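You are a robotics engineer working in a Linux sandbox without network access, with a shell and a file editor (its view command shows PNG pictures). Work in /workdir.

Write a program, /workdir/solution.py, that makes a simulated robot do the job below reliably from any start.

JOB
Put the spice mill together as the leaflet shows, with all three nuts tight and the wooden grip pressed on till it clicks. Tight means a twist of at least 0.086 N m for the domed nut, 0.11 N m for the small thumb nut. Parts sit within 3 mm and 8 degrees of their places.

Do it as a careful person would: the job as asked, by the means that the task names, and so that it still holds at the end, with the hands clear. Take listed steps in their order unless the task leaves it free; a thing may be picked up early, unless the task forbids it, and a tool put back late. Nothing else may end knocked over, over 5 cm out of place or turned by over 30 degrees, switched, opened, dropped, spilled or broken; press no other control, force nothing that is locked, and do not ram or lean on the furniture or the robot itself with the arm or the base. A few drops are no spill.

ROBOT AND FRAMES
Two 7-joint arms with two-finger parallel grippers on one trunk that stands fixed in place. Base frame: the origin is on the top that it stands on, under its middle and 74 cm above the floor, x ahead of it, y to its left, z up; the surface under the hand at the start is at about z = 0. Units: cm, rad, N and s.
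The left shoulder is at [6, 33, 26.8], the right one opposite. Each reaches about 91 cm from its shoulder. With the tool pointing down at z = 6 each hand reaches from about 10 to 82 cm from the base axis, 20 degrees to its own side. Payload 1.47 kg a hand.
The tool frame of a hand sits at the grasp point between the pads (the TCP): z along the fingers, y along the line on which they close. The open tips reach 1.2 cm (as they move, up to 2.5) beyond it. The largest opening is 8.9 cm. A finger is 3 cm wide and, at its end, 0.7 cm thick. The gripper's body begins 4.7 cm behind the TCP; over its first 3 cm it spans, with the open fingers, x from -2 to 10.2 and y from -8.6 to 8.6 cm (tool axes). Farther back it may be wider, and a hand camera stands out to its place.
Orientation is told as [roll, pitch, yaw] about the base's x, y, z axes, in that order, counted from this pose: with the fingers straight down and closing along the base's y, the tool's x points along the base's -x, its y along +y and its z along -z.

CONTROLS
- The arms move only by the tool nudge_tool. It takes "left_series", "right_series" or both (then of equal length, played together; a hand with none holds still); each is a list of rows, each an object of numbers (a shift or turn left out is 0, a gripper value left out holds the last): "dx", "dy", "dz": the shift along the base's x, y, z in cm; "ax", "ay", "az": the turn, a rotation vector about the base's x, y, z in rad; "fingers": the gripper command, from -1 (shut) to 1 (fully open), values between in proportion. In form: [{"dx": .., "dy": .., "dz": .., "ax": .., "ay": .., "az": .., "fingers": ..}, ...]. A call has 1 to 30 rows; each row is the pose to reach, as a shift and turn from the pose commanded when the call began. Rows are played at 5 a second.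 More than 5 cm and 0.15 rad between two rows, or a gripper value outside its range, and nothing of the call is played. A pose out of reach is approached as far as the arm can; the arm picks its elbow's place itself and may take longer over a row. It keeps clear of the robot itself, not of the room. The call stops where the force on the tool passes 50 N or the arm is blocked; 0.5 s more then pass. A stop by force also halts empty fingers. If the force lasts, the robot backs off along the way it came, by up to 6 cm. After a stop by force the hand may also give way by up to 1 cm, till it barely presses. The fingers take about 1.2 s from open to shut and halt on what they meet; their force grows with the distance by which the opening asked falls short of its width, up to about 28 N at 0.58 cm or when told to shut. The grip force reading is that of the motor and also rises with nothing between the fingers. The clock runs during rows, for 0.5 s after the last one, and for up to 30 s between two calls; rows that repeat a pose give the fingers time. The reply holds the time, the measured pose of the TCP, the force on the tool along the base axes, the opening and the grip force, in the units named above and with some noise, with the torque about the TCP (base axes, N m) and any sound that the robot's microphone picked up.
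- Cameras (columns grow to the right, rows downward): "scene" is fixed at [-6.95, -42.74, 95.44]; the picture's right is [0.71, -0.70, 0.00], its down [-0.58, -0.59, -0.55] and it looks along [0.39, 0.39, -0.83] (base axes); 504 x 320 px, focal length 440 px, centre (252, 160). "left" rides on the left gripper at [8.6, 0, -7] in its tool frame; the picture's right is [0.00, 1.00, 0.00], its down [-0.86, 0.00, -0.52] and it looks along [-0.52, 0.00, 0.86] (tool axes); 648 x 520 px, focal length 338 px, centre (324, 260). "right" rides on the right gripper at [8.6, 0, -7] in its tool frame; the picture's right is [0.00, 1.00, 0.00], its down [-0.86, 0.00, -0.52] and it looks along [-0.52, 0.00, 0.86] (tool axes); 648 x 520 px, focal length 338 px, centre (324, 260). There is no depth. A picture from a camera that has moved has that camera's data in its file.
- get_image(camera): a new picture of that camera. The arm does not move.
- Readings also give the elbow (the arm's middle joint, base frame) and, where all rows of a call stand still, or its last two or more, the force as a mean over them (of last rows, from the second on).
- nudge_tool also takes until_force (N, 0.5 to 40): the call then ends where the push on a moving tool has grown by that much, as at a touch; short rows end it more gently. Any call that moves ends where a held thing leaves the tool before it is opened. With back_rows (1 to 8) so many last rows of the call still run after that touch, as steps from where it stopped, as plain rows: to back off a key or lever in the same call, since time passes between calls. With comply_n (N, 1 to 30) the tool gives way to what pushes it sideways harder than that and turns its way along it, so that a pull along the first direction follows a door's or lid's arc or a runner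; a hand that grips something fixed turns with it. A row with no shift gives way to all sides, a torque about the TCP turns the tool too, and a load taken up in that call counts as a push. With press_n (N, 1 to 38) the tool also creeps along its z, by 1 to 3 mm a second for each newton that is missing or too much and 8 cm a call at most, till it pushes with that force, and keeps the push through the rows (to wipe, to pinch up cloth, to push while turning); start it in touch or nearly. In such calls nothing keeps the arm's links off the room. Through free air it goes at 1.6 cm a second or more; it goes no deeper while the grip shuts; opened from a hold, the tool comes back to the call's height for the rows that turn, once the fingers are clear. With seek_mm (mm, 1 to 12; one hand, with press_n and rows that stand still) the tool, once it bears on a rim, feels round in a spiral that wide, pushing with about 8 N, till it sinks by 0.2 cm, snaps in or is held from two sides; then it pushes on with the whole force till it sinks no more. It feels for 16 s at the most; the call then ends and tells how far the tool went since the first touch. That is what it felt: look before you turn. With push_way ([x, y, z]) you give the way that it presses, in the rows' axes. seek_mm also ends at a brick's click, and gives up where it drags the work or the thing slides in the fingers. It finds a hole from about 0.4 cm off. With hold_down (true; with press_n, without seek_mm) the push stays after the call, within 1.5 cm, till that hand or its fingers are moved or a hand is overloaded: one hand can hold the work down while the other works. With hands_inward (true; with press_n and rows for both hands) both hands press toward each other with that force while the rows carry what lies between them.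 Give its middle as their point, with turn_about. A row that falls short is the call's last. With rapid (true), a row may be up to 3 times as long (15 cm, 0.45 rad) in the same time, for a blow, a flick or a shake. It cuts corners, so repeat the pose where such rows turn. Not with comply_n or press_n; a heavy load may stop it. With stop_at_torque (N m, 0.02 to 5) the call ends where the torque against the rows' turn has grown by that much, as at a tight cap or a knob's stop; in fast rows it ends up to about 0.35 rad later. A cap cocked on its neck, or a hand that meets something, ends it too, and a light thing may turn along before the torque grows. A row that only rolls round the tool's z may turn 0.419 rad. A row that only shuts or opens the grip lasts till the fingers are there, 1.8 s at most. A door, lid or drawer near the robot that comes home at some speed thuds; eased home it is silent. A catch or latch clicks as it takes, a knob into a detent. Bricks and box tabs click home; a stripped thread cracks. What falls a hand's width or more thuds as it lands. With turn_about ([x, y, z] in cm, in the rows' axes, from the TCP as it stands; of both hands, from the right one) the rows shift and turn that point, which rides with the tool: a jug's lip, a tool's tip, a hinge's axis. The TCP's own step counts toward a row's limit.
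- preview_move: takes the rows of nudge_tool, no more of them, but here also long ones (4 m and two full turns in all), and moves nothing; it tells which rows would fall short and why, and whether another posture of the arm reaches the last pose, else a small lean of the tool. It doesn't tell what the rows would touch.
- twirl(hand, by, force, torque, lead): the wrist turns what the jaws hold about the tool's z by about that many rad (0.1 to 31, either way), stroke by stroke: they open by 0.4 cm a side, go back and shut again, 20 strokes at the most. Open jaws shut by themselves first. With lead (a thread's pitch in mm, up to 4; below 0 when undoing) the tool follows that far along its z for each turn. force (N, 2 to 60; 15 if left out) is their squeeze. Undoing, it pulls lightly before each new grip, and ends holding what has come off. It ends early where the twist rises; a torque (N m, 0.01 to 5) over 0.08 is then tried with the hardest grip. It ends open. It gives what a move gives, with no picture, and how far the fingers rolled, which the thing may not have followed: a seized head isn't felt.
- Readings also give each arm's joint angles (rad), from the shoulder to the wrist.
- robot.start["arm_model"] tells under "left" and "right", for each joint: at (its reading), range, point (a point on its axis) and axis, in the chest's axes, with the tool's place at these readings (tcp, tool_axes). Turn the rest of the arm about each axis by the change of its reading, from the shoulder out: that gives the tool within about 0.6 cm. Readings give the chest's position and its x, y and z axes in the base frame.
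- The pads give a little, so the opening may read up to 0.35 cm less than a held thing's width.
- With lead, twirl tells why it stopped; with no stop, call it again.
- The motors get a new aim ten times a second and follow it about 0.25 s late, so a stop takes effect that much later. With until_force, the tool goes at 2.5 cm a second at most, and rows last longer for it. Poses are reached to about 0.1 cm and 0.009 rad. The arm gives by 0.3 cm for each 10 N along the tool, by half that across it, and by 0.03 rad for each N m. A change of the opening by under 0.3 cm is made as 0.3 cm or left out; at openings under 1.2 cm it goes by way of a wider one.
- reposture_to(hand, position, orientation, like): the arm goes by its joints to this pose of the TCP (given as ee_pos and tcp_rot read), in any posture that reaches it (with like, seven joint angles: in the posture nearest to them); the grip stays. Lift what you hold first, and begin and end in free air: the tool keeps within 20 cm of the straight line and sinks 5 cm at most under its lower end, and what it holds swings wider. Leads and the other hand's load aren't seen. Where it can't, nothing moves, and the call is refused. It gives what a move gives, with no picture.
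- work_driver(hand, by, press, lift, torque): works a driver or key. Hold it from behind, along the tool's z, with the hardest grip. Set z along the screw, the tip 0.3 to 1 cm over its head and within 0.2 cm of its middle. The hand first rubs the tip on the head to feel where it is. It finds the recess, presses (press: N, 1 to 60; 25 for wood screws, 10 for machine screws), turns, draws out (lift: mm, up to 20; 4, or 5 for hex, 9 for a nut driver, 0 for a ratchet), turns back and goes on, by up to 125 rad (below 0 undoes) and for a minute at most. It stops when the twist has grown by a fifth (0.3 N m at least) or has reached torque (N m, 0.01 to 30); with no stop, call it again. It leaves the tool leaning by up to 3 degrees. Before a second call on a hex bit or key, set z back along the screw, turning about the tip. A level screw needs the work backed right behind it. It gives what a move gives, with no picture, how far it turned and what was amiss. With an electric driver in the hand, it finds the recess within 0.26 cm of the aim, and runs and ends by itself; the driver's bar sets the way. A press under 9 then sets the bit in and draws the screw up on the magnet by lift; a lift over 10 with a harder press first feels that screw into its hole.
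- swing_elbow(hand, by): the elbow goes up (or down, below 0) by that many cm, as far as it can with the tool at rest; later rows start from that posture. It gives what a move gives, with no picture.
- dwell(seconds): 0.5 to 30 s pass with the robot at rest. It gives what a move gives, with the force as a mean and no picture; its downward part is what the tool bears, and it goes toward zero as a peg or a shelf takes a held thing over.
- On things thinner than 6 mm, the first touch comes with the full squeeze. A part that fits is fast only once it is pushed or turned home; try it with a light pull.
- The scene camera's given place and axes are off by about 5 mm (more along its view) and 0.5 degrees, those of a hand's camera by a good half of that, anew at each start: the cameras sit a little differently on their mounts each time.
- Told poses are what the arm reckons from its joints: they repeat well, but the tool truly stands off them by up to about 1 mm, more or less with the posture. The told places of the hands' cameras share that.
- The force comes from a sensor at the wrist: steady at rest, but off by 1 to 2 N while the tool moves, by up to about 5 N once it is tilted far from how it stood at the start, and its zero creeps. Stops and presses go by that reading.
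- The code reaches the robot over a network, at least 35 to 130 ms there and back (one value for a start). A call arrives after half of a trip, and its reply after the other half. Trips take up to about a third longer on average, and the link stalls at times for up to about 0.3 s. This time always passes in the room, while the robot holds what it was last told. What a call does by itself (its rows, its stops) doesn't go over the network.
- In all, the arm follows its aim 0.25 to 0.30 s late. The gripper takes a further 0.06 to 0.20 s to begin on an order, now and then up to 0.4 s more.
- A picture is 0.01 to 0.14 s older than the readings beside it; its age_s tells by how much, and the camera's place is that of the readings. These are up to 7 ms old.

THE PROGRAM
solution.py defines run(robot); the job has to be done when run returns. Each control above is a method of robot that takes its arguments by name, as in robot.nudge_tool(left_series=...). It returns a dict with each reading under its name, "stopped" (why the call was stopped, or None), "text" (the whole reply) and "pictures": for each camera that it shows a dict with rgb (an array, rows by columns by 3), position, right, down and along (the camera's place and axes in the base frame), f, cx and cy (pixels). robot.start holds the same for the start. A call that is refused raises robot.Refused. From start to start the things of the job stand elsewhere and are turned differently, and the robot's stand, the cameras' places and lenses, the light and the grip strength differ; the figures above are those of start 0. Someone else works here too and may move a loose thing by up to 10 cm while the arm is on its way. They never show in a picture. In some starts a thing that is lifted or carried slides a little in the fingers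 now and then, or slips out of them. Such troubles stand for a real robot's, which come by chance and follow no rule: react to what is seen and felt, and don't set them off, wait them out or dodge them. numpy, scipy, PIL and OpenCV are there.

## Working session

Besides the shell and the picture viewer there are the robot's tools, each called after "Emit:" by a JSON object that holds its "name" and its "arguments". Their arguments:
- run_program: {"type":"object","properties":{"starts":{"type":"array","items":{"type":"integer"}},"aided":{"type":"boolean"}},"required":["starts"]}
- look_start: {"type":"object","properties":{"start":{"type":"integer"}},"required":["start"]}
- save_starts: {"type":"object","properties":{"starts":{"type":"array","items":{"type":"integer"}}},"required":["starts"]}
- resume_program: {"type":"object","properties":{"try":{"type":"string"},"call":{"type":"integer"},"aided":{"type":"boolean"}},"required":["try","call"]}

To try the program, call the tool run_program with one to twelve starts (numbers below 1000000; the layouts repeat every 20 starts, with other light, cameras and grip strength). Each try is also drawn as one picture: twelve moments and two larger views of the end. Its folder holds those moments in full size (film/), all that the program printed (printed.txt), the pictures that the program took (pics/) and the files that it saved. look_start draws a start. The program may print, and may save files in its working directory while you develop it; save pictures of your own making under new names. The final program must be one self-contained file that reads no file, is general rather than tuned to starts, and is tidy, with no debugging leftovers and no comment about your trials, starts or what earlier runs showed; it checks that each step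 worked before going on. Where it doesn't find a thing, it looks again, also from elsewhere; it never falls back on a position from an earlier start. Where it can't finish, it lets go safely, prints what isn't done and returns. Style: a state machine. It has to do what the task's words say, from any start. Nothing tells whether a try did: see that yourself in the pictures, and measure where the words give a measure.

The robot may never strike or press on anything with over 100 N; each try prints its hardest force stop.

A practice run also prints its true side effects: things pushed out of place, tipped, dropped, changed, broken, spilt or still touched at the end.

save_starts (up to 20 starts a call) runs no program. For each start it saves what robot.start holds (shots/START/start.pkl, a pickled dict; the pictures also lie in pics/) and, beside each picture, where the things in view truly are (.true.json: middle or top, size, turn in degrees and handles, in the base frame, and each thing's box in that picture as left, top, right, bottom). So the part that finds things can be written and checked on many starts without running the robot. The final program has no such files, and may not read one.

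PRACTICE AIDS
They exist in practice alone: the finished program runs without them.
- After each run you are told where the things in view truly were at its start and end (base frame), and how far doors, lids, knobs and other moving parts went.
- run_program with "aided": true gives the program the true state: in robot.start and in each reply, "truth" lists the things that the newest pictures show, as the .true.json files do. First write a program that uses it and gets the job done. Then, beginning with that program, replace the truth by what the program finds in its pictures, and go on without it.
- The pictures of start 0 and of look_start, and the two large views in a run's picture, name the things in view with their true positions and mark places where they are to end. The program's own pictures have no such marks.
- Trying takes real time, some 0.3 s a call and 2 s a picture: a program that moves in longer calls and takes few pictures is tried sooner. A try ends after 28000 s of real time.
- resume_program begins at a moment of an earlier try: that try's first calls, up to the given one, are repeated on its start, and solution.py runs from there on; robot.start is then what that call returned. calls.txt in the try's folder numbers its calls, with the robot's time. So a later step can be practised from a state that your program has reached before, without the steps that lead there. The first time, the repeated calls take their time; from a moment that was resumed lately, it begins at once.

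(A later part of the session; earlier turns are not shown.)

```bash
cd /workdir && wc -l src/*.py && cat src/90_job.py
```

```text
   274 src/10_shapes.py
    72 src/20_parts.py
   181 src/30_vision.py
   155 src/40_body.py
   174 src/50_search.py
   269 src/60_bench.py
   281 src/70_hands.py
   296 src/80_plans.py
   591 src/90_job.py
   140 src/debug.py
    17 src/gather.py
  2450 total
# ---------------------------------------------------------------- the job

class State(Enum):
    SURVEY = auto()
    SQUARE_BOX = auto()
    NEXT_PART = auto()
    FIND = auto()
    SEARCH = auto()
    CHOOSE = auto()
    GRASP = auto()
    SET_DOWN = auto()
    CARRY = auto()
    GAUGE = auto()
    LINE_UP = auto()
    SLIDE_IN = auto()
    PUSH_HOME = auto()
    INSERT = auto()
    START_THREAD = auto()
    SCREW = auto()
    PRESS_ON = auto()
    RELEASE = auto()
    CHECK = auto()
    RECOVER = auto()
    FINISH = auto()


# How often a state may be entered for one part.
LIMITS = {State.SURVEY: 3, State.SQUARE_BOX: 6, State.FIND: 24, State.SEARCH: 10, State.CARRY: 14, State.LINE_UP: 24,
          State.PUSH_HOME: 6, State.SCREW: 6, State.PRESS_ON: 4, State.RECOVER: 20}

# The left hand's places, yaws and leans for an overview of the table; the right hand's are their mirror images.
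OVERVIEW = [((34, 3, 26), 0.1, 0.15), ((42, 37, 26), 1.3, 0.45), ((23, 56, 28), 1.9, 0.55),
            ((20, 16, 29), 1.5, 0.2), ((25, 24, 28), 3.1, 0.3), ((31, 17, 26), 4.5, 0.6)]


class Job:
    def __init__(self, robot):
        self.bench = Bench()
        self.rig, self.things = Rig(robot, self.bench), self.bench.things
        self.left, self.right = self.rig.hands
        self.step, self.plan, self.stage, self.views = None, None, 0, []
        self.visits, self.failed, self.last_place = Counter(), [], None
        self.threaded, self.felt_in, self.doubts, self.resume = False, False, 0, State.SURVEY

    @property
    def hand(self):
        return self.plan.hand

    @property
    def part(self):
        return self.things[self.step.name]

    def run(self, state=State.SURVEY):
        while state is not State.FINISH:
            self.visits[state] += 1
            if self.visits[state] > LIMITS.get(state, np.inf) or self.rig.calls > MOST_CALLS:
                break
            try:
                state = getattr(self, state.name.lower())()
            except Trouble as trouble:
                print(f"{state.name}: {trouble}")
                state = State.RECOVER
        self.finish()

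    # ------------------------------------------------------------ looking

    def look(self, marks, shape, count, spans, slants, views=()):
        """Adds pictures of some points from new sides, taken by the nearer hand if it can."""
        views, target = list(views), marks.mean(0)
        near = min(self.rig.hands, key=lambda hand: abs(hand.home[0][1] - target[1]) + 22 * hand.parked)
        for _ in range(count):
            for hand in (near, near.other):
                hand.other.park()
                pose = hand.vantage(marks, shape, [view.eye for view in views], spans, slants)
                if pose:
                    views.append(hand.picture_from(*pose))
                    break
        if not views:
            raise Trouble("no place to look from")
        return views

    def overview(self, shift):
        views = []
        for hand in self.rig.hands:
            hand.other.park()
            own = []
            for (x, y, z), yaw, lean in OVERVIEW:
                p, R = np.array([x + shift, hand.sign * y, z + abs(shift)], float), tool_axes(hand.sign * yaw, lean)
                q = hand.reach(p, R, self.bench.ground(), hand.other.blocks())
                if q is not None:
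                    own.append(hand.picture_from(p, R, q))
            hand.sight_in(own)
            views += own
        return views

    def survey(self):
        self.things.clear()
        views = self.overview(3 * (self.visits[State.SURVEY] - 1))
        if not self.bench.find_fixtures(views):
            return State.SURVEY
        self.bench.find_parts(Relief(views, *TABLE, 0.25))
        self.bench.measure_all(views)
        for view in views:
            (self.left if view.side == "left" else self.right).mount = view.mount
        self.resume = State.SQUARE_BOX
        return State.SQUARE_BOX

    def find(self):
        self.resume, self.threaded = State.FIND, False
        if self.step.name not in self.things:
            return State.SEARCH
        self.last_place, self.views = self.part.middle, []
        for count in (2, 1):
            span = 19 + self.part.shape.radius
            self.views = self.look(self.part.dots(30), self.part.shape, count, (span, span + 5), (0.7, 0.5, 0.9), self.views)
            if not self.bench.locate(self.step.name, self.views):
                return State.SEARCH
            if tilt(self.part.R) < 0.03:
                break
        return State.CHOOSE

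    def search(self):
        """Looks around the place where the part was last seen, and the next time all over the table."""
        name = self.step.name
        self.things.pop(name, None)
        self.resume, self.bench.leniency = State.FIND, 1 + 0.5 * (self.visits[State.SEARCH] - 1)
        if self.last_place is not None:
            middle, self.last_place = self.last_place * [1, 1, 0], None
            marks = middle + [(x, y, 1.5) for x, y in product((-9, -3, 3, 9), repeat=2)]
            views = self.look(marks, None, 4, (34, 39), (0.3, 0.45))
            self.bench.find_parts(Relief(views, middle[:2] - 24, middle[:2] + 24, 0.2))
        else:
            views, across = [], 3 * (self.visits[State.SEARCH] % 3)
            for board, corner in product(self.bench.boards, [(9, 8), (9, -8), (-11, -9), (-11, 9)]):
                marks = board.t + [(corner[0] + x, corner[1] + y, 1.5) for x, y in product((-4, 4), repeat=2)]
                views = self.look(marks, None, 1, (31 + across, 38), (0.3, 0.45), views)
            self.bench.find_parts(Relief(views, *TABLE, 0.25))
            if name not in self.things:
                self.bench.mistaken.clear()
                self.bench.find_parts_anew(Relief(views + self.overview(across - 3), *TABLE, 0.25))
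        return State.CHECK if self.felt_in and name not in self.things else State.FIND

    # ------------------------------------------------------------ taking a part

    def square_box(self):
        """The drawer goes in from the front, so a box that faces away is turned by its seat ring."""
        box = self.bench.box
        angle = np.clip(-heading(box.R), -1.7, 1.7)
        if abs(angle) < 0.35:
            return State.NEXT_PART
        p = box.t + UP * (BOX_TOP + 0.15 + tip_reach(6.4))
        hand, R, q = self.rig.handiest(p, circle(12), -1.15 * angle)
        hand.other.park()
        hand.travel(p + 6 * UP, R, q)
        hand.grip(7.8)
        if self.bench.follow_box([hand.picture()]) > 1:
            return State.SQUARE_BOX
        if hand.feel(p, 5, 0.3) > 0.3:
            raise Trouble("the fingers did not get round the seat ring")
        hand.grip(SHUT)
        shift = [0, np.clip(self.bench.middle[1] - box.t[1], -3, 3), 0]
        hand.move(hand.p + shift + 0.1 * UP, step=0.5)
        hand.move(hand.p, about_z(1.1 * angle) @ R)
        hand.grip(7.8)
        hand.move(hand.p + 8 * UP)
        self.bench.move_box(box.moved(shift, about_z(angle)))
        self.bench.follow_box(self.look(self.bench.box.dots(30), box.shape, 2, (32, 37), (0.5, 0.3)))
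        return State.SQUARE_BOX

    def next_part(self):
        remaining = [step for step in STEPS if step.name not in self.bench.fitted]
        if not remaining:
            return State.FINISH
        self.step, self.plan = remaining[0], None
        self.visits, self.failed, self.last_place, self.felt_in, self.bench.leniency = Counter(), [], None, False, 1.0
        return State.FIND

    def choose(self):
        self.plan = Planner(self.rig, self.step, self.failed).plan()
        if not self.plan:
            raise Trouble(f"no way to grasp the {self.step.name}")
        return State.GRASP

    def grasp(self):
        plan, hand, name, width = self.plan, self.hand, self.step.name, self.plan.pinch.band.width
        p, R = plan.pinch.pose(plan.spin, self.part)
        self.failed.append((self.part.middle, R, hand))
        above = way_out(R) * (self.part.skin[:, 2].max() - (p + tip_reach(width) * R[:, 2])[2] + 3.5)
        hand.other.park()
        hand.travel(p + above, R, plan.q)
        hand.grip(plan.opening)
        if not self.bench.confirm(name, hand.picture(), self.views):
            return State.FIND
        p, R = plan.pinch.pose(plan.spin, self.part)
        hand.move(p + above, R, 1.0)
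        if hand.feel(p, 4, 0.25) > 0.25:
            raise Trouble(f"the fingers met something beside the {name}")
        hand.grip(SHUT)
        if not -0.45 < hand.width - width < 0.3:
            raise Trouble(f"the fingers did not close on the {name}")
        centred = hand.p + hand.R[:, 1] * ((p - hand.p) @ hand.R[:, 1])
        hand.load, self.felt_in = Load(name, width, *[self.part.within(R, centred)] * 2), False
        if hand.feel(hand.p + 3.5 * UP, 12, 0.35) > 0.5:
            hand.feel(p, 2, 0.2)
            hand.let_go(plan.opening)
            raise Trouble(f"the {name} did not come up")
        return State.CARRY if plan.to_seat else State.SET_DOWN

    def set_down(self):
        hand, goal = self.hand, self.plan.goal
        p, R = hand.pose_for(goal.thing)
        self.resume = State.FIND
        hand.other.park()
        hand.travel(p + 5 * UP, R, goal.q)
        if not 0.05 < hand.feel(p + UP * (goal.drop - 1.2), 2.5, 0.2) < 2.3 + 0.4 * self.plan.troubles:
            self.failed.append((goal.thing.middle, R, hand))
            raise Trouble(f"the {self.step.name} cannot be put down there")
        hand.let_go(min(hand.width + 1.2, WIDEST))
        hand.move(hand.p + 5 * UP)
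        self.things[self.step.name] = goal.thing
        return State.FIND

    # ------------------------------------------------------------ putting it in

    def target(self, height=0.0, aside=(0, 0, 0)):
        """Where the part is wanted, at some height over its seat."""
        step, base = self.step, self.things[self.step.base]
        thing = Thing(SHAPES[KIND[step.name]], self.plan.goal.thing.R, np.add(step.seat, aside)).placed(base.R, base.t).moved(height * UP)
        if step.base == "box" and thing.t[2] > 12:
            spindle = self.things["spindle"]
            thing.t[:2] = spindle.at([0, 0, min(thing.middle[2], SPINDLE_TOP) - spindle.t[2]])[:2]
            if step.name == "crank":
                thing.R = about_z(wrap(heading(spindle.R) - heading(thing.R), QUARTER)) @ thing.R
        return thing

    def staged(self):
        return self.target(self.step.stages[self.stage], DRAWER_OUT * (self.step.name == "drawer"))

    def bring_helper(self, marks, poses=()):
        """Takes the other hand to a new side from which it sees these points, clear of the working arm in the given poses."""
        hand, helper = self.hand, self.hand.other
        postures = [q for q in (hand.chain.inverse(p, R, hand.q, 0) for p, R in poses) if q is not None]
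        p, R = poses[0] if poses else (hand.p, hand.R)
        helper.grip(SHUT)
        for _ in range(3):
            eyes = [p + R @ CAMERA_AT, *self.plan.eyes[-2:] * bool(poses)]
            pose = helper.vantage(marks, self.part.shape, eyes, (23, 27, 32), (1.05, 0.85, 1.25), postures)
            if not pose:
                return
            with suppress(Shortfall):
                helper.travel(*pose)
                self.plan.eyes += (helper.p + helper.R @ CAMERA_AT,)
                return

    def both_views(self):
        return [hand.picture() for hand in self.rig.hands if not hand.parked]

    def carry(self):
        hand, step, self.stage, self.resume = self.hand, self.step, 0, State.FIND
        hand.other.park()
        staged = self.staged()
        p, R = hand.pose_for(staged)
        top = max(self.things[name].skin[:, 2].max() for name in ("box", *self.bench.fitted))
        hand.travel(p + UP * max(3, top + 2 - staged.t[2]), R, self.plan.goal.q)
        hand.tare()
        seat, _ = hand.pose_for(self.target(0, DRAWER_LET_GO * (step.name == "drawer")))
        carried, self.things[step.name] = self.part, staged
        lower = staged.dots(60)
        lower = lower[lower[:, 2] < staged.t[2] + 2.5]
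        marks = np.r_[lower, np.linspace(staged.t - 0.7 * UP, staged.t - 2 * UP, len(lower))] if step.name != "drawer" else lower
        self.bring_helper(marks, [(p, R), (seat, R), (seat + 5.5 * UP, R)])
        self.things[step.name] = carried
        views = self.both_views()
        if self.bench.follow_box(views) > 1.5:
            return State.CARRY
        self.measure(views)
        return State.GAUGE if step.gauge else State.LINE_UP

    def gauge(self):
        """Touches the box's top with the part's far end, to learn whether it has slid or drooped in the fingers."""
        hand, step = self.hand, self.step
        p, R = hand.pose_for(self.target(BOX_TOP - step.seat[2], step.gauge))
        hand.move(np.array([*p[:2], hand.p[2]]), R, 1.0)
        sag = hand.feel(p - 1.4 * UP, 2.5, 0.12) - 1.4
        if sag < -1.3:
            raise Trouble(f"the {step.name} did not touch the box")
        if abs(sag) > 0.2:
            part, lever = self.part, self.part.shape.hi[0] - self.plan.pinch.band.x
            part = part.moved(-sag * UP) if step.name == "spindle" else part.pivoted(part.at([self.plan.pinch.band.x, 0, 1.9]), sag / lever * part.R[:, 1])
            hand.load.thing = hand.load.anchor = part.within(hand.R, hand.p)
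        hand.move(hand.p + 2 * UP)
        return State.LINE_UP

    def measure(self, views):
        """Measures the held part together with the mill, so that the cameras' errors cancel.

        The part counts as sitting the way it was grasped, unless the pictures clearly show that it has slid or pivoted."""
        hand, load, kind = self.hand, self.hand.load, KIND[self.step.name]
        grasped = load.anchor.placed(hand.R, hand.p)
        firm, loose = (grip_tie(hand.R[:, 1], grasped.R[:, 2], kind in ("hopper", "ring", "spindle"), free) for free in (False, True))

        def fit(starts, tie):
            return max((refine(start, views, (3, 3, 2, 1.5), tie) for start in starts),
                       key=lambda thing: support(thing, views)[0] - 0.1 * distance(thing.middle, grasped.middle))

        def pivoted(thing):
            return fit([thing.moved(R=turn(angle * hand.R[:, 1])) for angle in (0, *both(0.15), *both(0.3))], loose)

        slides = product((-0.6, -0.3, 0, 0.3, 0.6), [0], (-0.4, 0, 0.3, 0.6, 0.9))
        still, slid = fit([grasped], firm), fit([self.part, *(grasped.moved(hand.R @ slide) for slide in slides)], firm)
        for_slide = 0.1 if sum(support(slid, [view])[0] > 0 for view in views) > 1 else 0.2
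        for_pivot = 0.15 if self.step.sweep else 0.05
        options = [(still, firm, 0), (slid, firm, for_slide), (pivoted(still), loose, for_pivot), (pivoted(slid), loose, for_slide + for_pivot)]
        part, tie, _ = max(options, key=lambda option: max(support(option[0], views)[0], 0.35) - option[2])
        part, = self.bench.measure_mill(views, [part], [tie])
        load.thing = (keyed(kind, part, views) if kind in KEYS else part).within(hand.R, hand.p)
        if support(part, views)[0] > support(still, views)[0] + 0.22:
            load.anchor = load.thing
        if self.step.name == "crank":
            self.things["spindle"] = keyed("spindle", self.things["spindle"], views)
        hand.read()

    def line_up(self):
        hand = self.hand
        p, R = hand.pose_for(self.staged())
        hand.move(np.array([*p[:2], hand.p[2]]), R, 1.0)
        if hand.feel(p, 3, 0.4) > 0.3:
            raise Trouble(f"the {self.step.name} touched too early")
        for _ in range(3):
            self.measure(self.both_views())
            staged = self.staged()
            miss = distance(self.part.t, staged.t) + 3 * angle_between(self.part.R, staged.R)
            hand.move(*hand.pose_for(staged), 1.0)
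            if miss < 0.25:
                break
        return State.SLIDE_IN if self.step.name == "drawer" else State.INSERT

    def slide_in(self):
        hand, out = self.hand, self.hand.p
        aside = [(0, 0, 0), (0, 0, -0.15), (0, 0.17, -0.05), (0, -0.17, -0.05), (0, 0, 0.12)][(self.visits[State.SLIDE_IN] - 1) % 5]
        plinth, entered, inside = (hand.pose_for(self.target(0, place + aside))[0]
                                   for place in (DRAWER_ON_PLINTH, DRAWER_ENTERED, DRAWER_LET_GO))
        hand.feel(np.array([*plinth[:2], out[2]]), 3, 0.15)
        hand.feel(plinth, 3, 0.1)
        if hand.feel(entered, 3.5, 0.15) > 0.5 or hand.feel(inside, 7, 0.2) > 1.8:
            hand.move(np.array([*out[:2], hand.p[2]]), step=1.0)
            hand.move(out, step=1.0)
            return self.missed()
        self.resume = State.PUSH_HOME
        hand.let_go(hand.width + 1.2)
        hand.move(hand.p + 4 * UP)
        return State.PUSH_HOME

    def push_home(self):
        """Pushes the drawer in by its knob; where the fingers come to a stop tells whether it is home."""
        hand, seat = self.hand, self.target()
        knob = np.array([-7.0, 0, 1.0 + tip_reach(0)])
        before = self.part.at(knob - [0.9, 0, 0])
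        hand.move(np.array([*before[:2], hand.p[2]]), seat.R @ tool_axes(self.plan.spin))
        hand.grip(SHUT)
        hand.feel(before, 3, 0.3)
        hand.feel(seat.at(knob + [0.7, 0, 0]), 2 + 2 * self.visits[State.PUSH_HOME], 0.15)
        stop = hand.p
        hand.move(hand.p - seat.R[:, 0])
        hand.move(hand.p + 11 * UP)
        self.bench.follow_box(self.both_views())
        seat = self.target()
        short = knob[0] - seat.own(stop)[0]
        self.things["drawer"] = seat.moved(-max(short, 0) * seat.R[:, 0])
        if short < -0.45:
            self.last_place = seat.at(DRAWER_OUT)
            return State.SEARCH
        return State.PUSH_HOME if short > 0.22 else self.done()

    def stir(self, radius, angle):
        """Moves the part about under a light push, so that it finds its hole."""
        hand, part = self.hand, self.part
        hand.press([hand.pose_for(Thing(part.shape, about_z(angle * np.sin(a)) @ part.R,
                                        part.t + radius * np.array([np.cos(2 * a), np.sin(2 * a), 0]) * (a > 0)))
                    for a in (*circle(14)[1:], 0)], 3)

    def insert(self):
        hand, step, self.resume, self.doubts, self.rig.heard = self.hand, self.step, State.CHECK, 0, ""
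        last = self.stage + 1 == len(step.stages)
        height = (self.plan.goal.drop or -0.15) if last else step.stages[self.stage + 1]
        p, start = hand.pose_for(self.target(height))[0], hand.p
        for k, radius in enumerate((0.1, 0.2, 0.3, 0.4, 0) if self.plan.misses % 2 else (0.07, 0.14, 0.22, 0.1, 0)):
            allowed = step.slack if k > (2 if step.sweep else 0) else 0.2 + step.proud
            if hand.p[2] - p[2] < 0.05 or hand.feel(p) + min(height, 0) < allowed:
                if not last:
                    self.stage += 1
                    return State.LINE_UP
                return State.START_THREAD if step.sweep else State.RELEASE
            if radius:
                self.stir(radius, step.wiggle * (k + 1) / 4)
                p[:2] = hand.p[:2]
        hand.move(np.array([*hand.p[:2], start[2]]), step=1.0)
        return self.missed()

    def missed(self):
        """The part is lined up anew; every second time it is brought anew."""
        self.plan.misses += 1
        if self.plan.misses % 2 == 0:
            raise Trouble(f"the {self.step.name} does not go in")
        return State.LINE_UP

    def release(self):
        hand = self.hand
        if self.step.name == "crank":
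            hand.move(*hand.pose_for(Thing(self.part.shape, self.bench.box.R @ self.plan.goal.thing.R, self.part.t)))
        hand.let_go(min(hand.width + 0.8, WIDEST))
        self.felt_in = True
        hand.feel(hand.p + 2.5 * UP, 5, 0.4)
        hand.grip(min(hand.width + 2, WIDEST))
        hand.move(hand.p + 3 * UP)
        return State.CHECK

    # ------------------------------------------------------------ nuts and grip

    def cage_crank(self):
        """The other hand's fingers stand on both sides of the crank, so that it cannot swing."""
        helper, crank, box = self.hand.other, self.things["crank"], self.bench.box

        def pose(way):
            R = tool_axes(way + np.pi, -1.0)
            return box.t + about_z(way) @ [8.3, 0, 15.3] - tip_reach(2.2) * R[:, 2], R

        p, R = pose(heading(crank.R))
        q = helper.reach(p - 11 * R[:, 2], R, self.bench.ground(), self.hand.blocks())
        if q is None:
            raise Trouble("no way to hold the crank")
        helper.travel(p - 11 * R[:, 2], R, q)
        helper.grip(6)
        if helper.feel(p, 4, 0.4) > 0.5:
            raise Trouble("the fingers did not get round the crank")
        helper.grip(2.2)
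        helper.move(*pose(heading(box.R) - QUARTER + 0.06), 0.5)

    def uncage_crank(self):
        helper = self.hand.other
        helper.grip(5)
        helper.move(helper.p - 11 * helper.R[:, 2])
        self.things["crank"] = Thing(SHAPES["crank"], self.bench.box.R @ about_z(-QUARTER), self.things["crank"].t)

    def start_thread(self):
        """Turns the nut under a light push, then tries with a light pull whether it has found its thread."""
        hand, step = self.hand, self.step
        hand.other.park()
        for _ in range(3):
            nut, angles = self.part, np.linspace(0, step.sweep / 3, 7)[1:]
            hand.press([hand.pose_for(Thing(nut.shape, about_z(-a) @ nut.R, nut.t + hand.give)) for a in angles], 4)
        nut, pulls = self.part, []
        for _ in range(6):
            hand.play([(hand.p + 0.15 * UP, hand.R)] * 3)
            pulls.append(-hand.force[2])
            if pulls[-1] > 2.6 or len(pulls) > 1 and min(pulls[-2:]) > 1.3:
                hand.load, self.threaded, self.things[step.name] = None, True, nut
                return State.SCREW
        hand.move(hand.p + 0.6 * UP)
        raise Trouble(f"the {step.name} did not find its thread")

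    def screw(self):
        hand, step, nut, opening = self.hand, self.step, self.part, self.plan.pinch.band.width + 0.7
        first = heading(self.bench.box.R @ self.plan.goal.thing.R) + self.plan.spin
        centre = self.plan.pinch.pose(0, Thing(nut.shape, np.eye(3), nut.t))[0]
        lowest = centre[2] - (nut.t[2] - step.seat[2])
        if distance(hand.p, centre) > 1:
            hand.travel(centre + 5 * UP, tool_axes(first), self.plan.goal.q)
            hand.grip(opening + 0.8)
            if hand.feel(centre, 4, 0.25) > 0.3:
                raise Trouble(f"the fingers did not get round the {step.name}")
        hand.grip(opening)
        hand.move(centre)
        if step.name == "domed nut":
            self.cage_crank()
        hand.tare()
        self.felt_in = any(hand.stroke(first, step.sweep, opening, PITCH * (hand.p[2] > lowest)) and self.tighten(first - step.sweep)
                        for _ in range(34))
        hand.grip(opening + 0.2)
        hand.move(hand.p + 5 * UP)
        if step.name == "domed nut":
            self.uncage_crank()
        self.things[step.name] = self.target()
        return State.CHECK

    def tighten(self, last):
        """Turns on in small steps, as far as the stroke allows, until the wrist feels the twist that is asked."""
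        hand = self.hand
        for k in range(8):
            if k > 1 and hand.torque[2] < 0.04 or wrap(heading(hand.R @ DOWN) - last) < -0.1:
                break
            hand.play([(hand.p, about_z(-a) @ hand.R) for a in (0.03, 0.06, 0.06, 0.06)])
            if hand.torque[2] > self.step.torque:
                return True
        return False

    def press_on(self):
        """Presses the grip down, at first with its dome between the fingertips, so that the crank cannot swing away."""
        gap = 1.0 if self.visits[State.PRESS_ON] == 1 else SHUT
        p = self.part.at([0, 0, 3.4]) + tip_reach(gap) * UP
        hand, R, q = self.rig.handiest(p, np.add(heading(self.things["crank"].R), ACROSS))
        self.plan.hand = hand
        hand.other.park()
        hand.travel(p + 4 * UP, R, q)
        hand.grip(gap)
        if hand.feel(p - 0.7 * UP, 3, 0.2) < 0.05:
            raise Trouble("the fingers did not meet the grip")
        for force in (14, 22, 28, 34, 40):
            hand.feel(hand.p - (0.4 + 0.04 * force) * UP, force, 0.1)
            if hand.width > gap + 0.5:  # the dome has wedged the fingers apart
                hand.grip(4.5)
            if self.clicked or hand.width > 4 or hand.p[2] < p[2] - 1.3:
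                break
        hand.move(hand.p + 5 * UP)
        return State.CHECK

    @property
    def clicked(self):
        return "snap" in self.rig.heard or "click" in self.rig.heard

    # ------------------------------------------------------------ checking and ending

    def check(self):
        step, kind = self.step, KIND[self.step.name]
        if not self.doubts and (self.hand.other.parked or step.sweep):
            self.bring_helper(self.target().dots(40))
        views = self.look(self.target().dots(30), SHAPES[kind], 2, (22, 27), (0.55, 0.75)) if self.doubts else self.both_views()
        self.views = views
        self.bench.follow_box(views)
        self.bench.measure_mill(views)
        seat = self.target()
        if step.name == "crank":
            seat.R = self.bench.box.R @ self.plan.goal.thing.R
        seated = self.bench.swung(seat, views) if step.name == "crank" else refine(seat, views, (3, 2, 1.5), STANDING)
        tie = FREE if step.name == "crank" else STANDING
        raised = best_of([refine(seat.moved(s * UP), views, (3, 2, 1.5), tie) for s in (0.5, 0.9, 1.3, 1.8, 2.4, 3)], views)
        self.hand.other.park()
        if raised.t[2] > seat.t[2] + 0.45 and support(raised, views)[0] > max(support(seated, views)[0] + 0.08, 0.45):
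            self.things[step.name], self.resume = raised, State.CHECK if self.threaded else State.FIND
            return State.SCREW if self.threaded else State.CHOOSE
        if support(seated, views)[0] < 0.35 and not (self.felt_in and self.doubts > 1) or step.sweep and not self.threaded:
            self.last_place, self.doubts = seat.middle, self.doubts + 1
            return State.CHECK if self.doubts == 1 else State.SEARCH
        self.things[step.name] = seated if kind in ("spindle", "crank", "grip") else seat
        if step.sweep and not self.felt_in:
            return State.SCREW
        return State.PRESS_ON if step.name == "grip" and not self.clicked else self.done()

    def done(self):
        self.bench.fitted.append(self.step.name)
        return State.NEXT_PART

    def replan(self, to_seat):
        """Looks for another way for the held part: to its seat, or else to the table."""
        plan, planner = self.plan, Planner(self.rig, self.step, self.failed)
        grasp = plan.hand, plan.pinch, plan.spin
        seat = to_seat and planner.seat_goal(*grasp)
        ways = (UPRIGHT, LYING, ANYHOW) if KIND[self.step.name] in ROUND else (UPRIGHT, ANYHOW)
        goal = seat or next(filter(None, (planner.table_goal(*grasp, tips) for tips in ways)), None)
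        if goal:
            plan.goal, plan.to_seat = goal, bool(seat)

    def recover(self):
        if self.plan and self.hand.load:
            self.plan.troubles += 1
            self.replan(self.plan.to_seat and self.plan.troubles < 2)
            return State.CARRY if self.plan.to_seat else State.SET_DOWN
        for hand in self.rig.hands:
            with suppress(Shortfall):
                if hand.p[2] < 28:
                    hand.grip(min(hand.width + 0.8, WIDEST))
                    hand.feel(hand.p + 5 * way_out(hand.R), 8, 0.5)
        if self.resume is State.CHECK:
            self.hand.other.park()
        return self.resume

    def finish(self):
        for hand in self.rig.hands:
            with suppress(Trouble):
                if hand.load:
                    self.replan(False)
                    if not self.plan.to_seat:
                        self.set_down()
            with suppress(Trouble):
                hand.park()
        undone = [step.name for step in STEPS if step.name not in self.bench.fitted]
        print(f"Not done: {', '.join(undone)}." if undone else "The spice mill is put together.")


def run(robot):
    Job(robot).run()
```

```bash
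cd /workdir && cat src/70_hands.py
```

```text
# ---------------------------------------------------------------- moving the arms

SHUT = 0.0
PITCH = 0.1
MOST_CALLS = 2500


class Trouble(Exception):
    """A step did not go as meant."""


class Shortfall(Trouble):
    """The robot would not make a move, or not all of it."""


@dataclass
class Load:
    name: str
    width: float
    thing: Thing  # in the tool's frame
    anchor: Thing  # the same, as it was grasped or has clearly slid since


class Rig:
    def __init__(self, robot, bench):
        self.robot, self.bench, self.reply, self.calls, self.heard = robot, bench, robot.start, 0, ""
        self.hands = [Hand(self, side) for side in ("left", "right")]
        self.hands[0].other, self.hands[1].other = self.hands[::-1]

    def call(self, control, **arguments):
        self.calls += 1
        try:
            self.reply = getattr(self.robot, control)(**arguments)
        except self.robot.Refused as refusal:
            raise Shortfall(f"refused: {refusal}") from None
        self.heard += str(self.reply.get("heard") or "")
        for hand in self.hands:
            hand.read()
        return self.reply["stopped"]

    def handiest(self, p, yaws, sweep=0.0):
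        """The hand, the tool's axes and the posture that best reach a point from above at one of these yaws."""
        options = [(hand, R, hand.reach(p, R, self.bench.ground(), hand.other.blocks(hand.other.home_q), sweep))
                   for hand in self.hands for R in map(tool_axes, yaws)]
        options = [option for option in options if option[2] is not None]
        if not options:
            raise Trouble("no hand reaches there")
        return min(options, key=lambda option: option[0].strain(p, option[2]))


class Hand:
    def __init__(self, rig, side):
        self.rig, self.bench, self.side, self.chain = rig, rig.bench, side, Chain(rig.robot.start, side)
        self.sign = 1 if side == "left" else -1
        self.mount, self.load, self.other, self.barred, self.zero = np.zeros(6), None, None, [], np.zeros((2, 3))
        self.shoulder = Block(both(9.5), both(9.5), (17, 36), at=self.chain.points[0] * [1, 1, 0])
        self.home = np.array([20, 55 * self.sign, 32]), tool_axes(-2.15 * self.sign)
        self.home_q = next(self.chain.postures(*self.home))
        self.read()

    def read(self):
        def reading(key):
            return np.array(self.rig.reply[f"{self.side}_{key}"], float)

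        self.p, self.R, self.q = reading("ee_pos"), from_angles(reading("tcp_rot")), reading("joint angles")
        self.width, (self.force, self.torque) = float(reading("grip_width")), [reading("ft_force"), reading("ft_torque")] - self.zero
        if self.load:
            self.bench.things[self.load.name] = self.load.thing.placed(self.R, self.p)

    def tare(self):
        self.zero = self.zero + [self.force, self.torque]
        self.read()

    def pose_for(self, thing):
        """The tool's pose that brings the held part to this pose."""
        R = thing.R @ self.load.thing.R.T
        return thing.t - R @ self.load.thing.t, R

    def blocks(self, q=None):
        p, R = (self.p, self.R) if q is None else self.chain.forward(q)[:2]
        return [Blocks(finger_blocks(self.width) + palm_blocks(self.width), R, p),
                Blocks(self.chain.link_blocks(self.q if q is None else q) + [self.shoulder])]

    def picture(self):
        picture = self.rig.robot.get_image(camera=self.side)["pictures"][self.side]
        own = [Blocks(finger_blocks(self.width) + palm_blocks(self.width)[-4:], self.R, self.p, 0.06),
               Blocks(self.chain.link_blocks(self.q)[:2])]
        return View(picture, self.side, self.mount, own + self.other.blocks(), self.bench.things)

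    def sight_in(self, views):
        """Corrects the camera's mount by where its pictures, the last from this pose, show the fingertips."""
        told = views[-1].project(self.p + self.R @ [1.29, 0, tip_reach(self.width)])
        miss = (told - fingertips(views, told)) * 12 / views[-1].f
        if np.linalg.norm(miss) < 1:
            self.mount = self.mount + np.linalg.solve(UNKNOWN_MOUNT, 300 ** 2 * miss @ AT_TIPS)
        for view in views:
            view.set_mount(self.mount)

    def fits(self, q, ground, obstacles, margin=1.5):
        """Whether the arm keeps clear of the things, of itself and of the obstacles in this posture."""
        p, R, joints, _ = self.chain.forward(q)
        palm = np.r_[palm_dots(4.0)[::3], finger_dots(2.0)[::15]] @ R.T + p
        limb = np.r_[np.linspace(joints[3], joints[4], 7), np.linspace(joints[4], p - 19 * R[:, 2], 4)]
        return (distance(p[:2], self.other.chain.points[0][:2]) > 27 and ground.gap(limb, 6) > 5.5
                and Blocks(self.chain.link_blocks(q)[:2] + [CAMERA_STAND]).distance(palm).min() > 2
                and Blocks([CAMERA_STAND]).distance(limb).min() > 7
                and all(blocks.distance(palm).min() > margin and blocks.distance(limb).min() > margin + 4.5 for blocks in obstacles))

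    def strain(self, p, q):
        """How awkward a posture is, with the hand at p."""
        return self.chain.strain(q) + 0.05 * max(-self.sign * p[1] - 5, 0)

    def reach(self, p, R, ground, obstacles, sweep=0.0, margin=1.5):
        """A posture for the pose from which the wrist can still turn clockwise by `sweep`, or None."""
        for q in self.chain.postures(p, R):
            wrist = q[6] - sweep * self.chain.forward(q)[3][6, 2]
            if abs(wrist) < 2.98 and all(distance(q, bad) > 0.4 for bad in self.barred) and self.fits(q, ground, obstacles, margin):
                return q
        return None

    def route(self, p, R, q, least=0, obstacles=()):
        """How high to rise before and after the swing to a pose so that it is free, with the posture after it."""
        ground, obstacles = self.bench.ground(self.load and self.load.name), [*self.other.blocks(), *obstacles]
        width, berth = round(self.width, 1), 2.5 if distance(p, self.p) < 25 else 5
        dots = np.vstack([finger_dots(width)[::5], palm_dots(width)[::2], *([self.load.thing.dots(100)] if self.load else [])])

        def free(q):
            tcp, tool, _, _ = self.chain.forward(q)
            radius = berth if min(distance(tcp[:2], p[:2]), distance(tcp[:2], self.p[:2])) > 8 else 2.5
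            return ground.gap(dots @ tool.T + tcp, radius) > 2.5 and self.fits(q, ground, obstacles, 0.5)

        for height in (height for height in (0, 16, 22, 28, 34, 40, 46) if height >= least):
            start, end = (np.array([*point[:2], max(point[2], height)]) for point in (self.p, p))
            first, last = self.chain.inverse(start, self.R, self.q, 0), self.chain.inverse(end, R, q)
            if first is not None and last is not None:
                level = np.linspace(first, last, 8 + int(distance(start, end) / 4 + 4 * np.abs(last - first).max()))
                upright = np.r_[np.linspace(self.q, first, 5)[1:-1], np.linspace(last, q, 5)[1:-1]]
                if all(map(free, level)) and all(self.fits(posture, ground, obstacles, 0.5) for posture in upright):
                    return start, end, last
        return None

    def travel(self, p, R, q):
        """Goes to a pose; where the robot refuses, on a higher way with shorter legs. A posture that fails is barred."""
        for least, bow in ((0, 12), (28, 4)):
            try:
                return self.swing(p, R, q, least, bow)
            except Shortfall as shortfall:
                reason = shortfall
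        self.barred.append(q)
        raise reason

    def swing(self, p, R, q, least, most_bow):
        """Swings to a pose by the joints, in legs that are short enough for the arm to take them as planned."""
        start, end, q = self.route(p, R, q, least) or (*(np.array([*point[:2], max(point[2], 34)]) for point in (self.p, p)), q)
        if start[2] > self.p[2] + 0.1:
            self.move(start)
        bow = distance(self.chain.forward((self.q + q) / 2)[0], (self.p + end) / 2)
        for posture in np.linspace(self.q, q, 2 + int(np.sqrt(bow / most_bow)))[1:-1]:
            self.repose(*self.chain.forward(posture)[:2], posture)
        self.repose(end, R, q)
        if end[2] > p[2] + 0.1:
            self.move(p, R)

    def repose(self, p, R, q):
        stopped = self.rig.call("reposture_to", hand=self.side, position=[float(x) for x in p],
                                orientation=[float(x) for x in to_angles(R)], like=[float(x) for x in q])
        self.mind_load()
        if stopped or distance(self.p, p) > 1:
            raise Trouble(f"the {self.side} arm did not get there: {stopped}")

    @property
    def parked(self):
        return distance(self.p, self.home[0]) < 1 and angle_between(self.R, self.home[1]) < 0.1

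    def park(self):
        if not self.parked:
            self.travel(*self.home, self.home_q)

    def mind_load(self):
        if self.load and self.width < self.load.width * 0.6 - 0.2:
            name, self.load = self.load.name, None
            raise Trouble(f"the {name} slipped out")

    def play(self, poses, **options):
        """Plays poses, each with an opening or without, and tells whether the call was stopped."""
        rows = []
        for p, R, *opening in poses:
            row = dict(zip(("dx", "dy", "dz", "ax", "ay", "az"), [*(p - self.p), *turn_vector(R @ self.R.T)]))
            row.update({"fingers": np.clip(2 * width / WIDEST - 1, -1, 1) for width in opening})
            rows.append({key: float(value) for key, value in row.items()})
        stopped = self.rig.call("nudge_tool", **{f"{self.side}_series": rows}, **options)
        self.mind_load()
        if "out of reach" in self.rig.reply["text"]:
            raise Shortfall(f"the {self.side} arm fell short")
        return bool(stopped)

    def press(self, poses, force):
        self.play(poses, press_n=float(np.clip(force + self.zero[0, 2], 1.5, 8)), push_way=[0, 0, -1])

    @property
    def give(self):
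        """The shift that eases a sideways push."""
        return 0.03 * np.clip(self.force, -4, 4) * [1, 1, 0]

    def stroke(self, first, sweep, opening, pitch):
        """Opens the fingers, turns them back to the first yaw, shuts them and turns on; tells whether the twist has risen."""
        yaw, p = first - sweep / 2 + wrap(heading(self.R @ DOWN) - first + sweep / 2), self.p + self.give
        back = np.linspace(yaw, first, int(abs(first - yaw) / 0.38) + 2)
        self.play([(p, tool_axes(a), opening) for a in (yaw, *back)] + [(p, tool_axes(first), SHUT)])
        if self.width < opening - 1.3:
            raise Trouble("the fingers closed on nothing")
        on = [(self.p - pitch * a / (2 * np.pi) * UP, about_z(-a) @ self.R) for a in np.linspace(0, sweep, 7)[1:]]
        return self.play(on, stop_at_torque=0.1) or self.torque[2] > 0.1

    def grip(self, width):
        self.play([(self.p, self.R, width)] * 2)

    def let_go(self, width):
        self.load = None
        self.grip(width)

    def line(self, p, R, step):
        swivel = turn_vector(R @ self.R.T)
        count = int(max(distance(p, self.p) / step, np.linalg.norm(swivel) / 0.12)) + 1
        return [(self.p + (p - self.p) * s, turn(swivel * s) @ self.R) for s in np.arange(1, count + 1) / count]

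    def move(self, p, R=None, step=2.5):
        """A straight move through free air."""
        R = self.R if R is None else R
        for _ in range(2):
            poses = self.line(p, R, step) + [(p, R)] * 2
            for k in range(0, len(poses), 30):
                if self.play(poses[k:k + 30]):
                    raise Trouble(f"the {self.side} hand was stopped: {self.rig.reply['stopped']}")
            if distance(self.p, p) < 0.3:
                return
        if distance(self.p, p) > 0.6:
            raise Shortfall(f"the {self.side} arm fell short")

    def feel(self, p, force=3.0, step=0.15):
        """A straight move that ends at a touch; tells how much of the way is left."""
        way = unit(p - self.p)
        for _ in range(int(distance(p, self.p) / step / 28) + 1):
            if self.play(self.line(p, self.R, step)[:30], until_force=force):
                break
        return (p - self.p) @ way

    def vantage(self, marks, shape, eyes, spans, slants, postures=()):
        """The pose and posture for the best look at some points, from another side than the other eyes, or None.

        The other arm may come to stand in the given postures; the look is meant for the first of them."""
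        target, ground, body = marks.mean(0), self.bench.ground(), self.other.blocks(*postures[:1])
        obstacles = [blocks for q in (None, *postures) for blocks in self.other.blocks(q)]
        options = []
        for span, slant, bearing, upright in product(spans, slants, circle(18), (False, True)):
            p, R = camera_pose(target, span, bearing, slant, upright)
            sides = [(unit(eye - target), unit(p + R @ CAMERA_AT - target)) for eye in eyes]
            alike = [2 - abs(np.sin(bearing - np.arctan2(a[1], a[0]))) - np.linalg.norm(np.cross(a, b)) for a, b in sides]
            cost = 1.2 * max(alike, default=0) + 0.04 * span + 0.4 * abs(slant - slants[0]) + 0.5 * (1 + R[2, 2])
            options.append((cost + 0.04 * angle_between(R, self.R), p, R))
        good = []
        for cost, p, R in sorted(options, key=lambda option: option[0]):
            bound = min((option[0] for option in good), default=np.inf)
            if cost > bound:
                break
            if ground.gap(np.r_[finger_dots(0.5)[::5], palm_dots(0.5)[::2]] @ R.T + p, 2.5) < 2.5:
                continue
            eye = p + R @ CAMERA_AT
            cost += 4 * np.mean(~in_sight(marks + 0.7 * unit(eye - marks), eye, body, self.bench.things, shape))
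            q = self.reach(p, R, ground, obstacles, margin=3.5) if cost < bound else None
            if q is not None and cost + self.chain.strain(q) < bound and self.route(p, R, q, 0, obstacles[2:]):
                good.append((cost + self.chain.strain(q), p, R, q))
        return good[-1][1:] if good else None

    def picture_from(self, p, R, q):
        self.travel(p, R, q)
        if abs(self.width - 0.5) > 0.3:
            self.grip(0.5)
        return self.picture()
```

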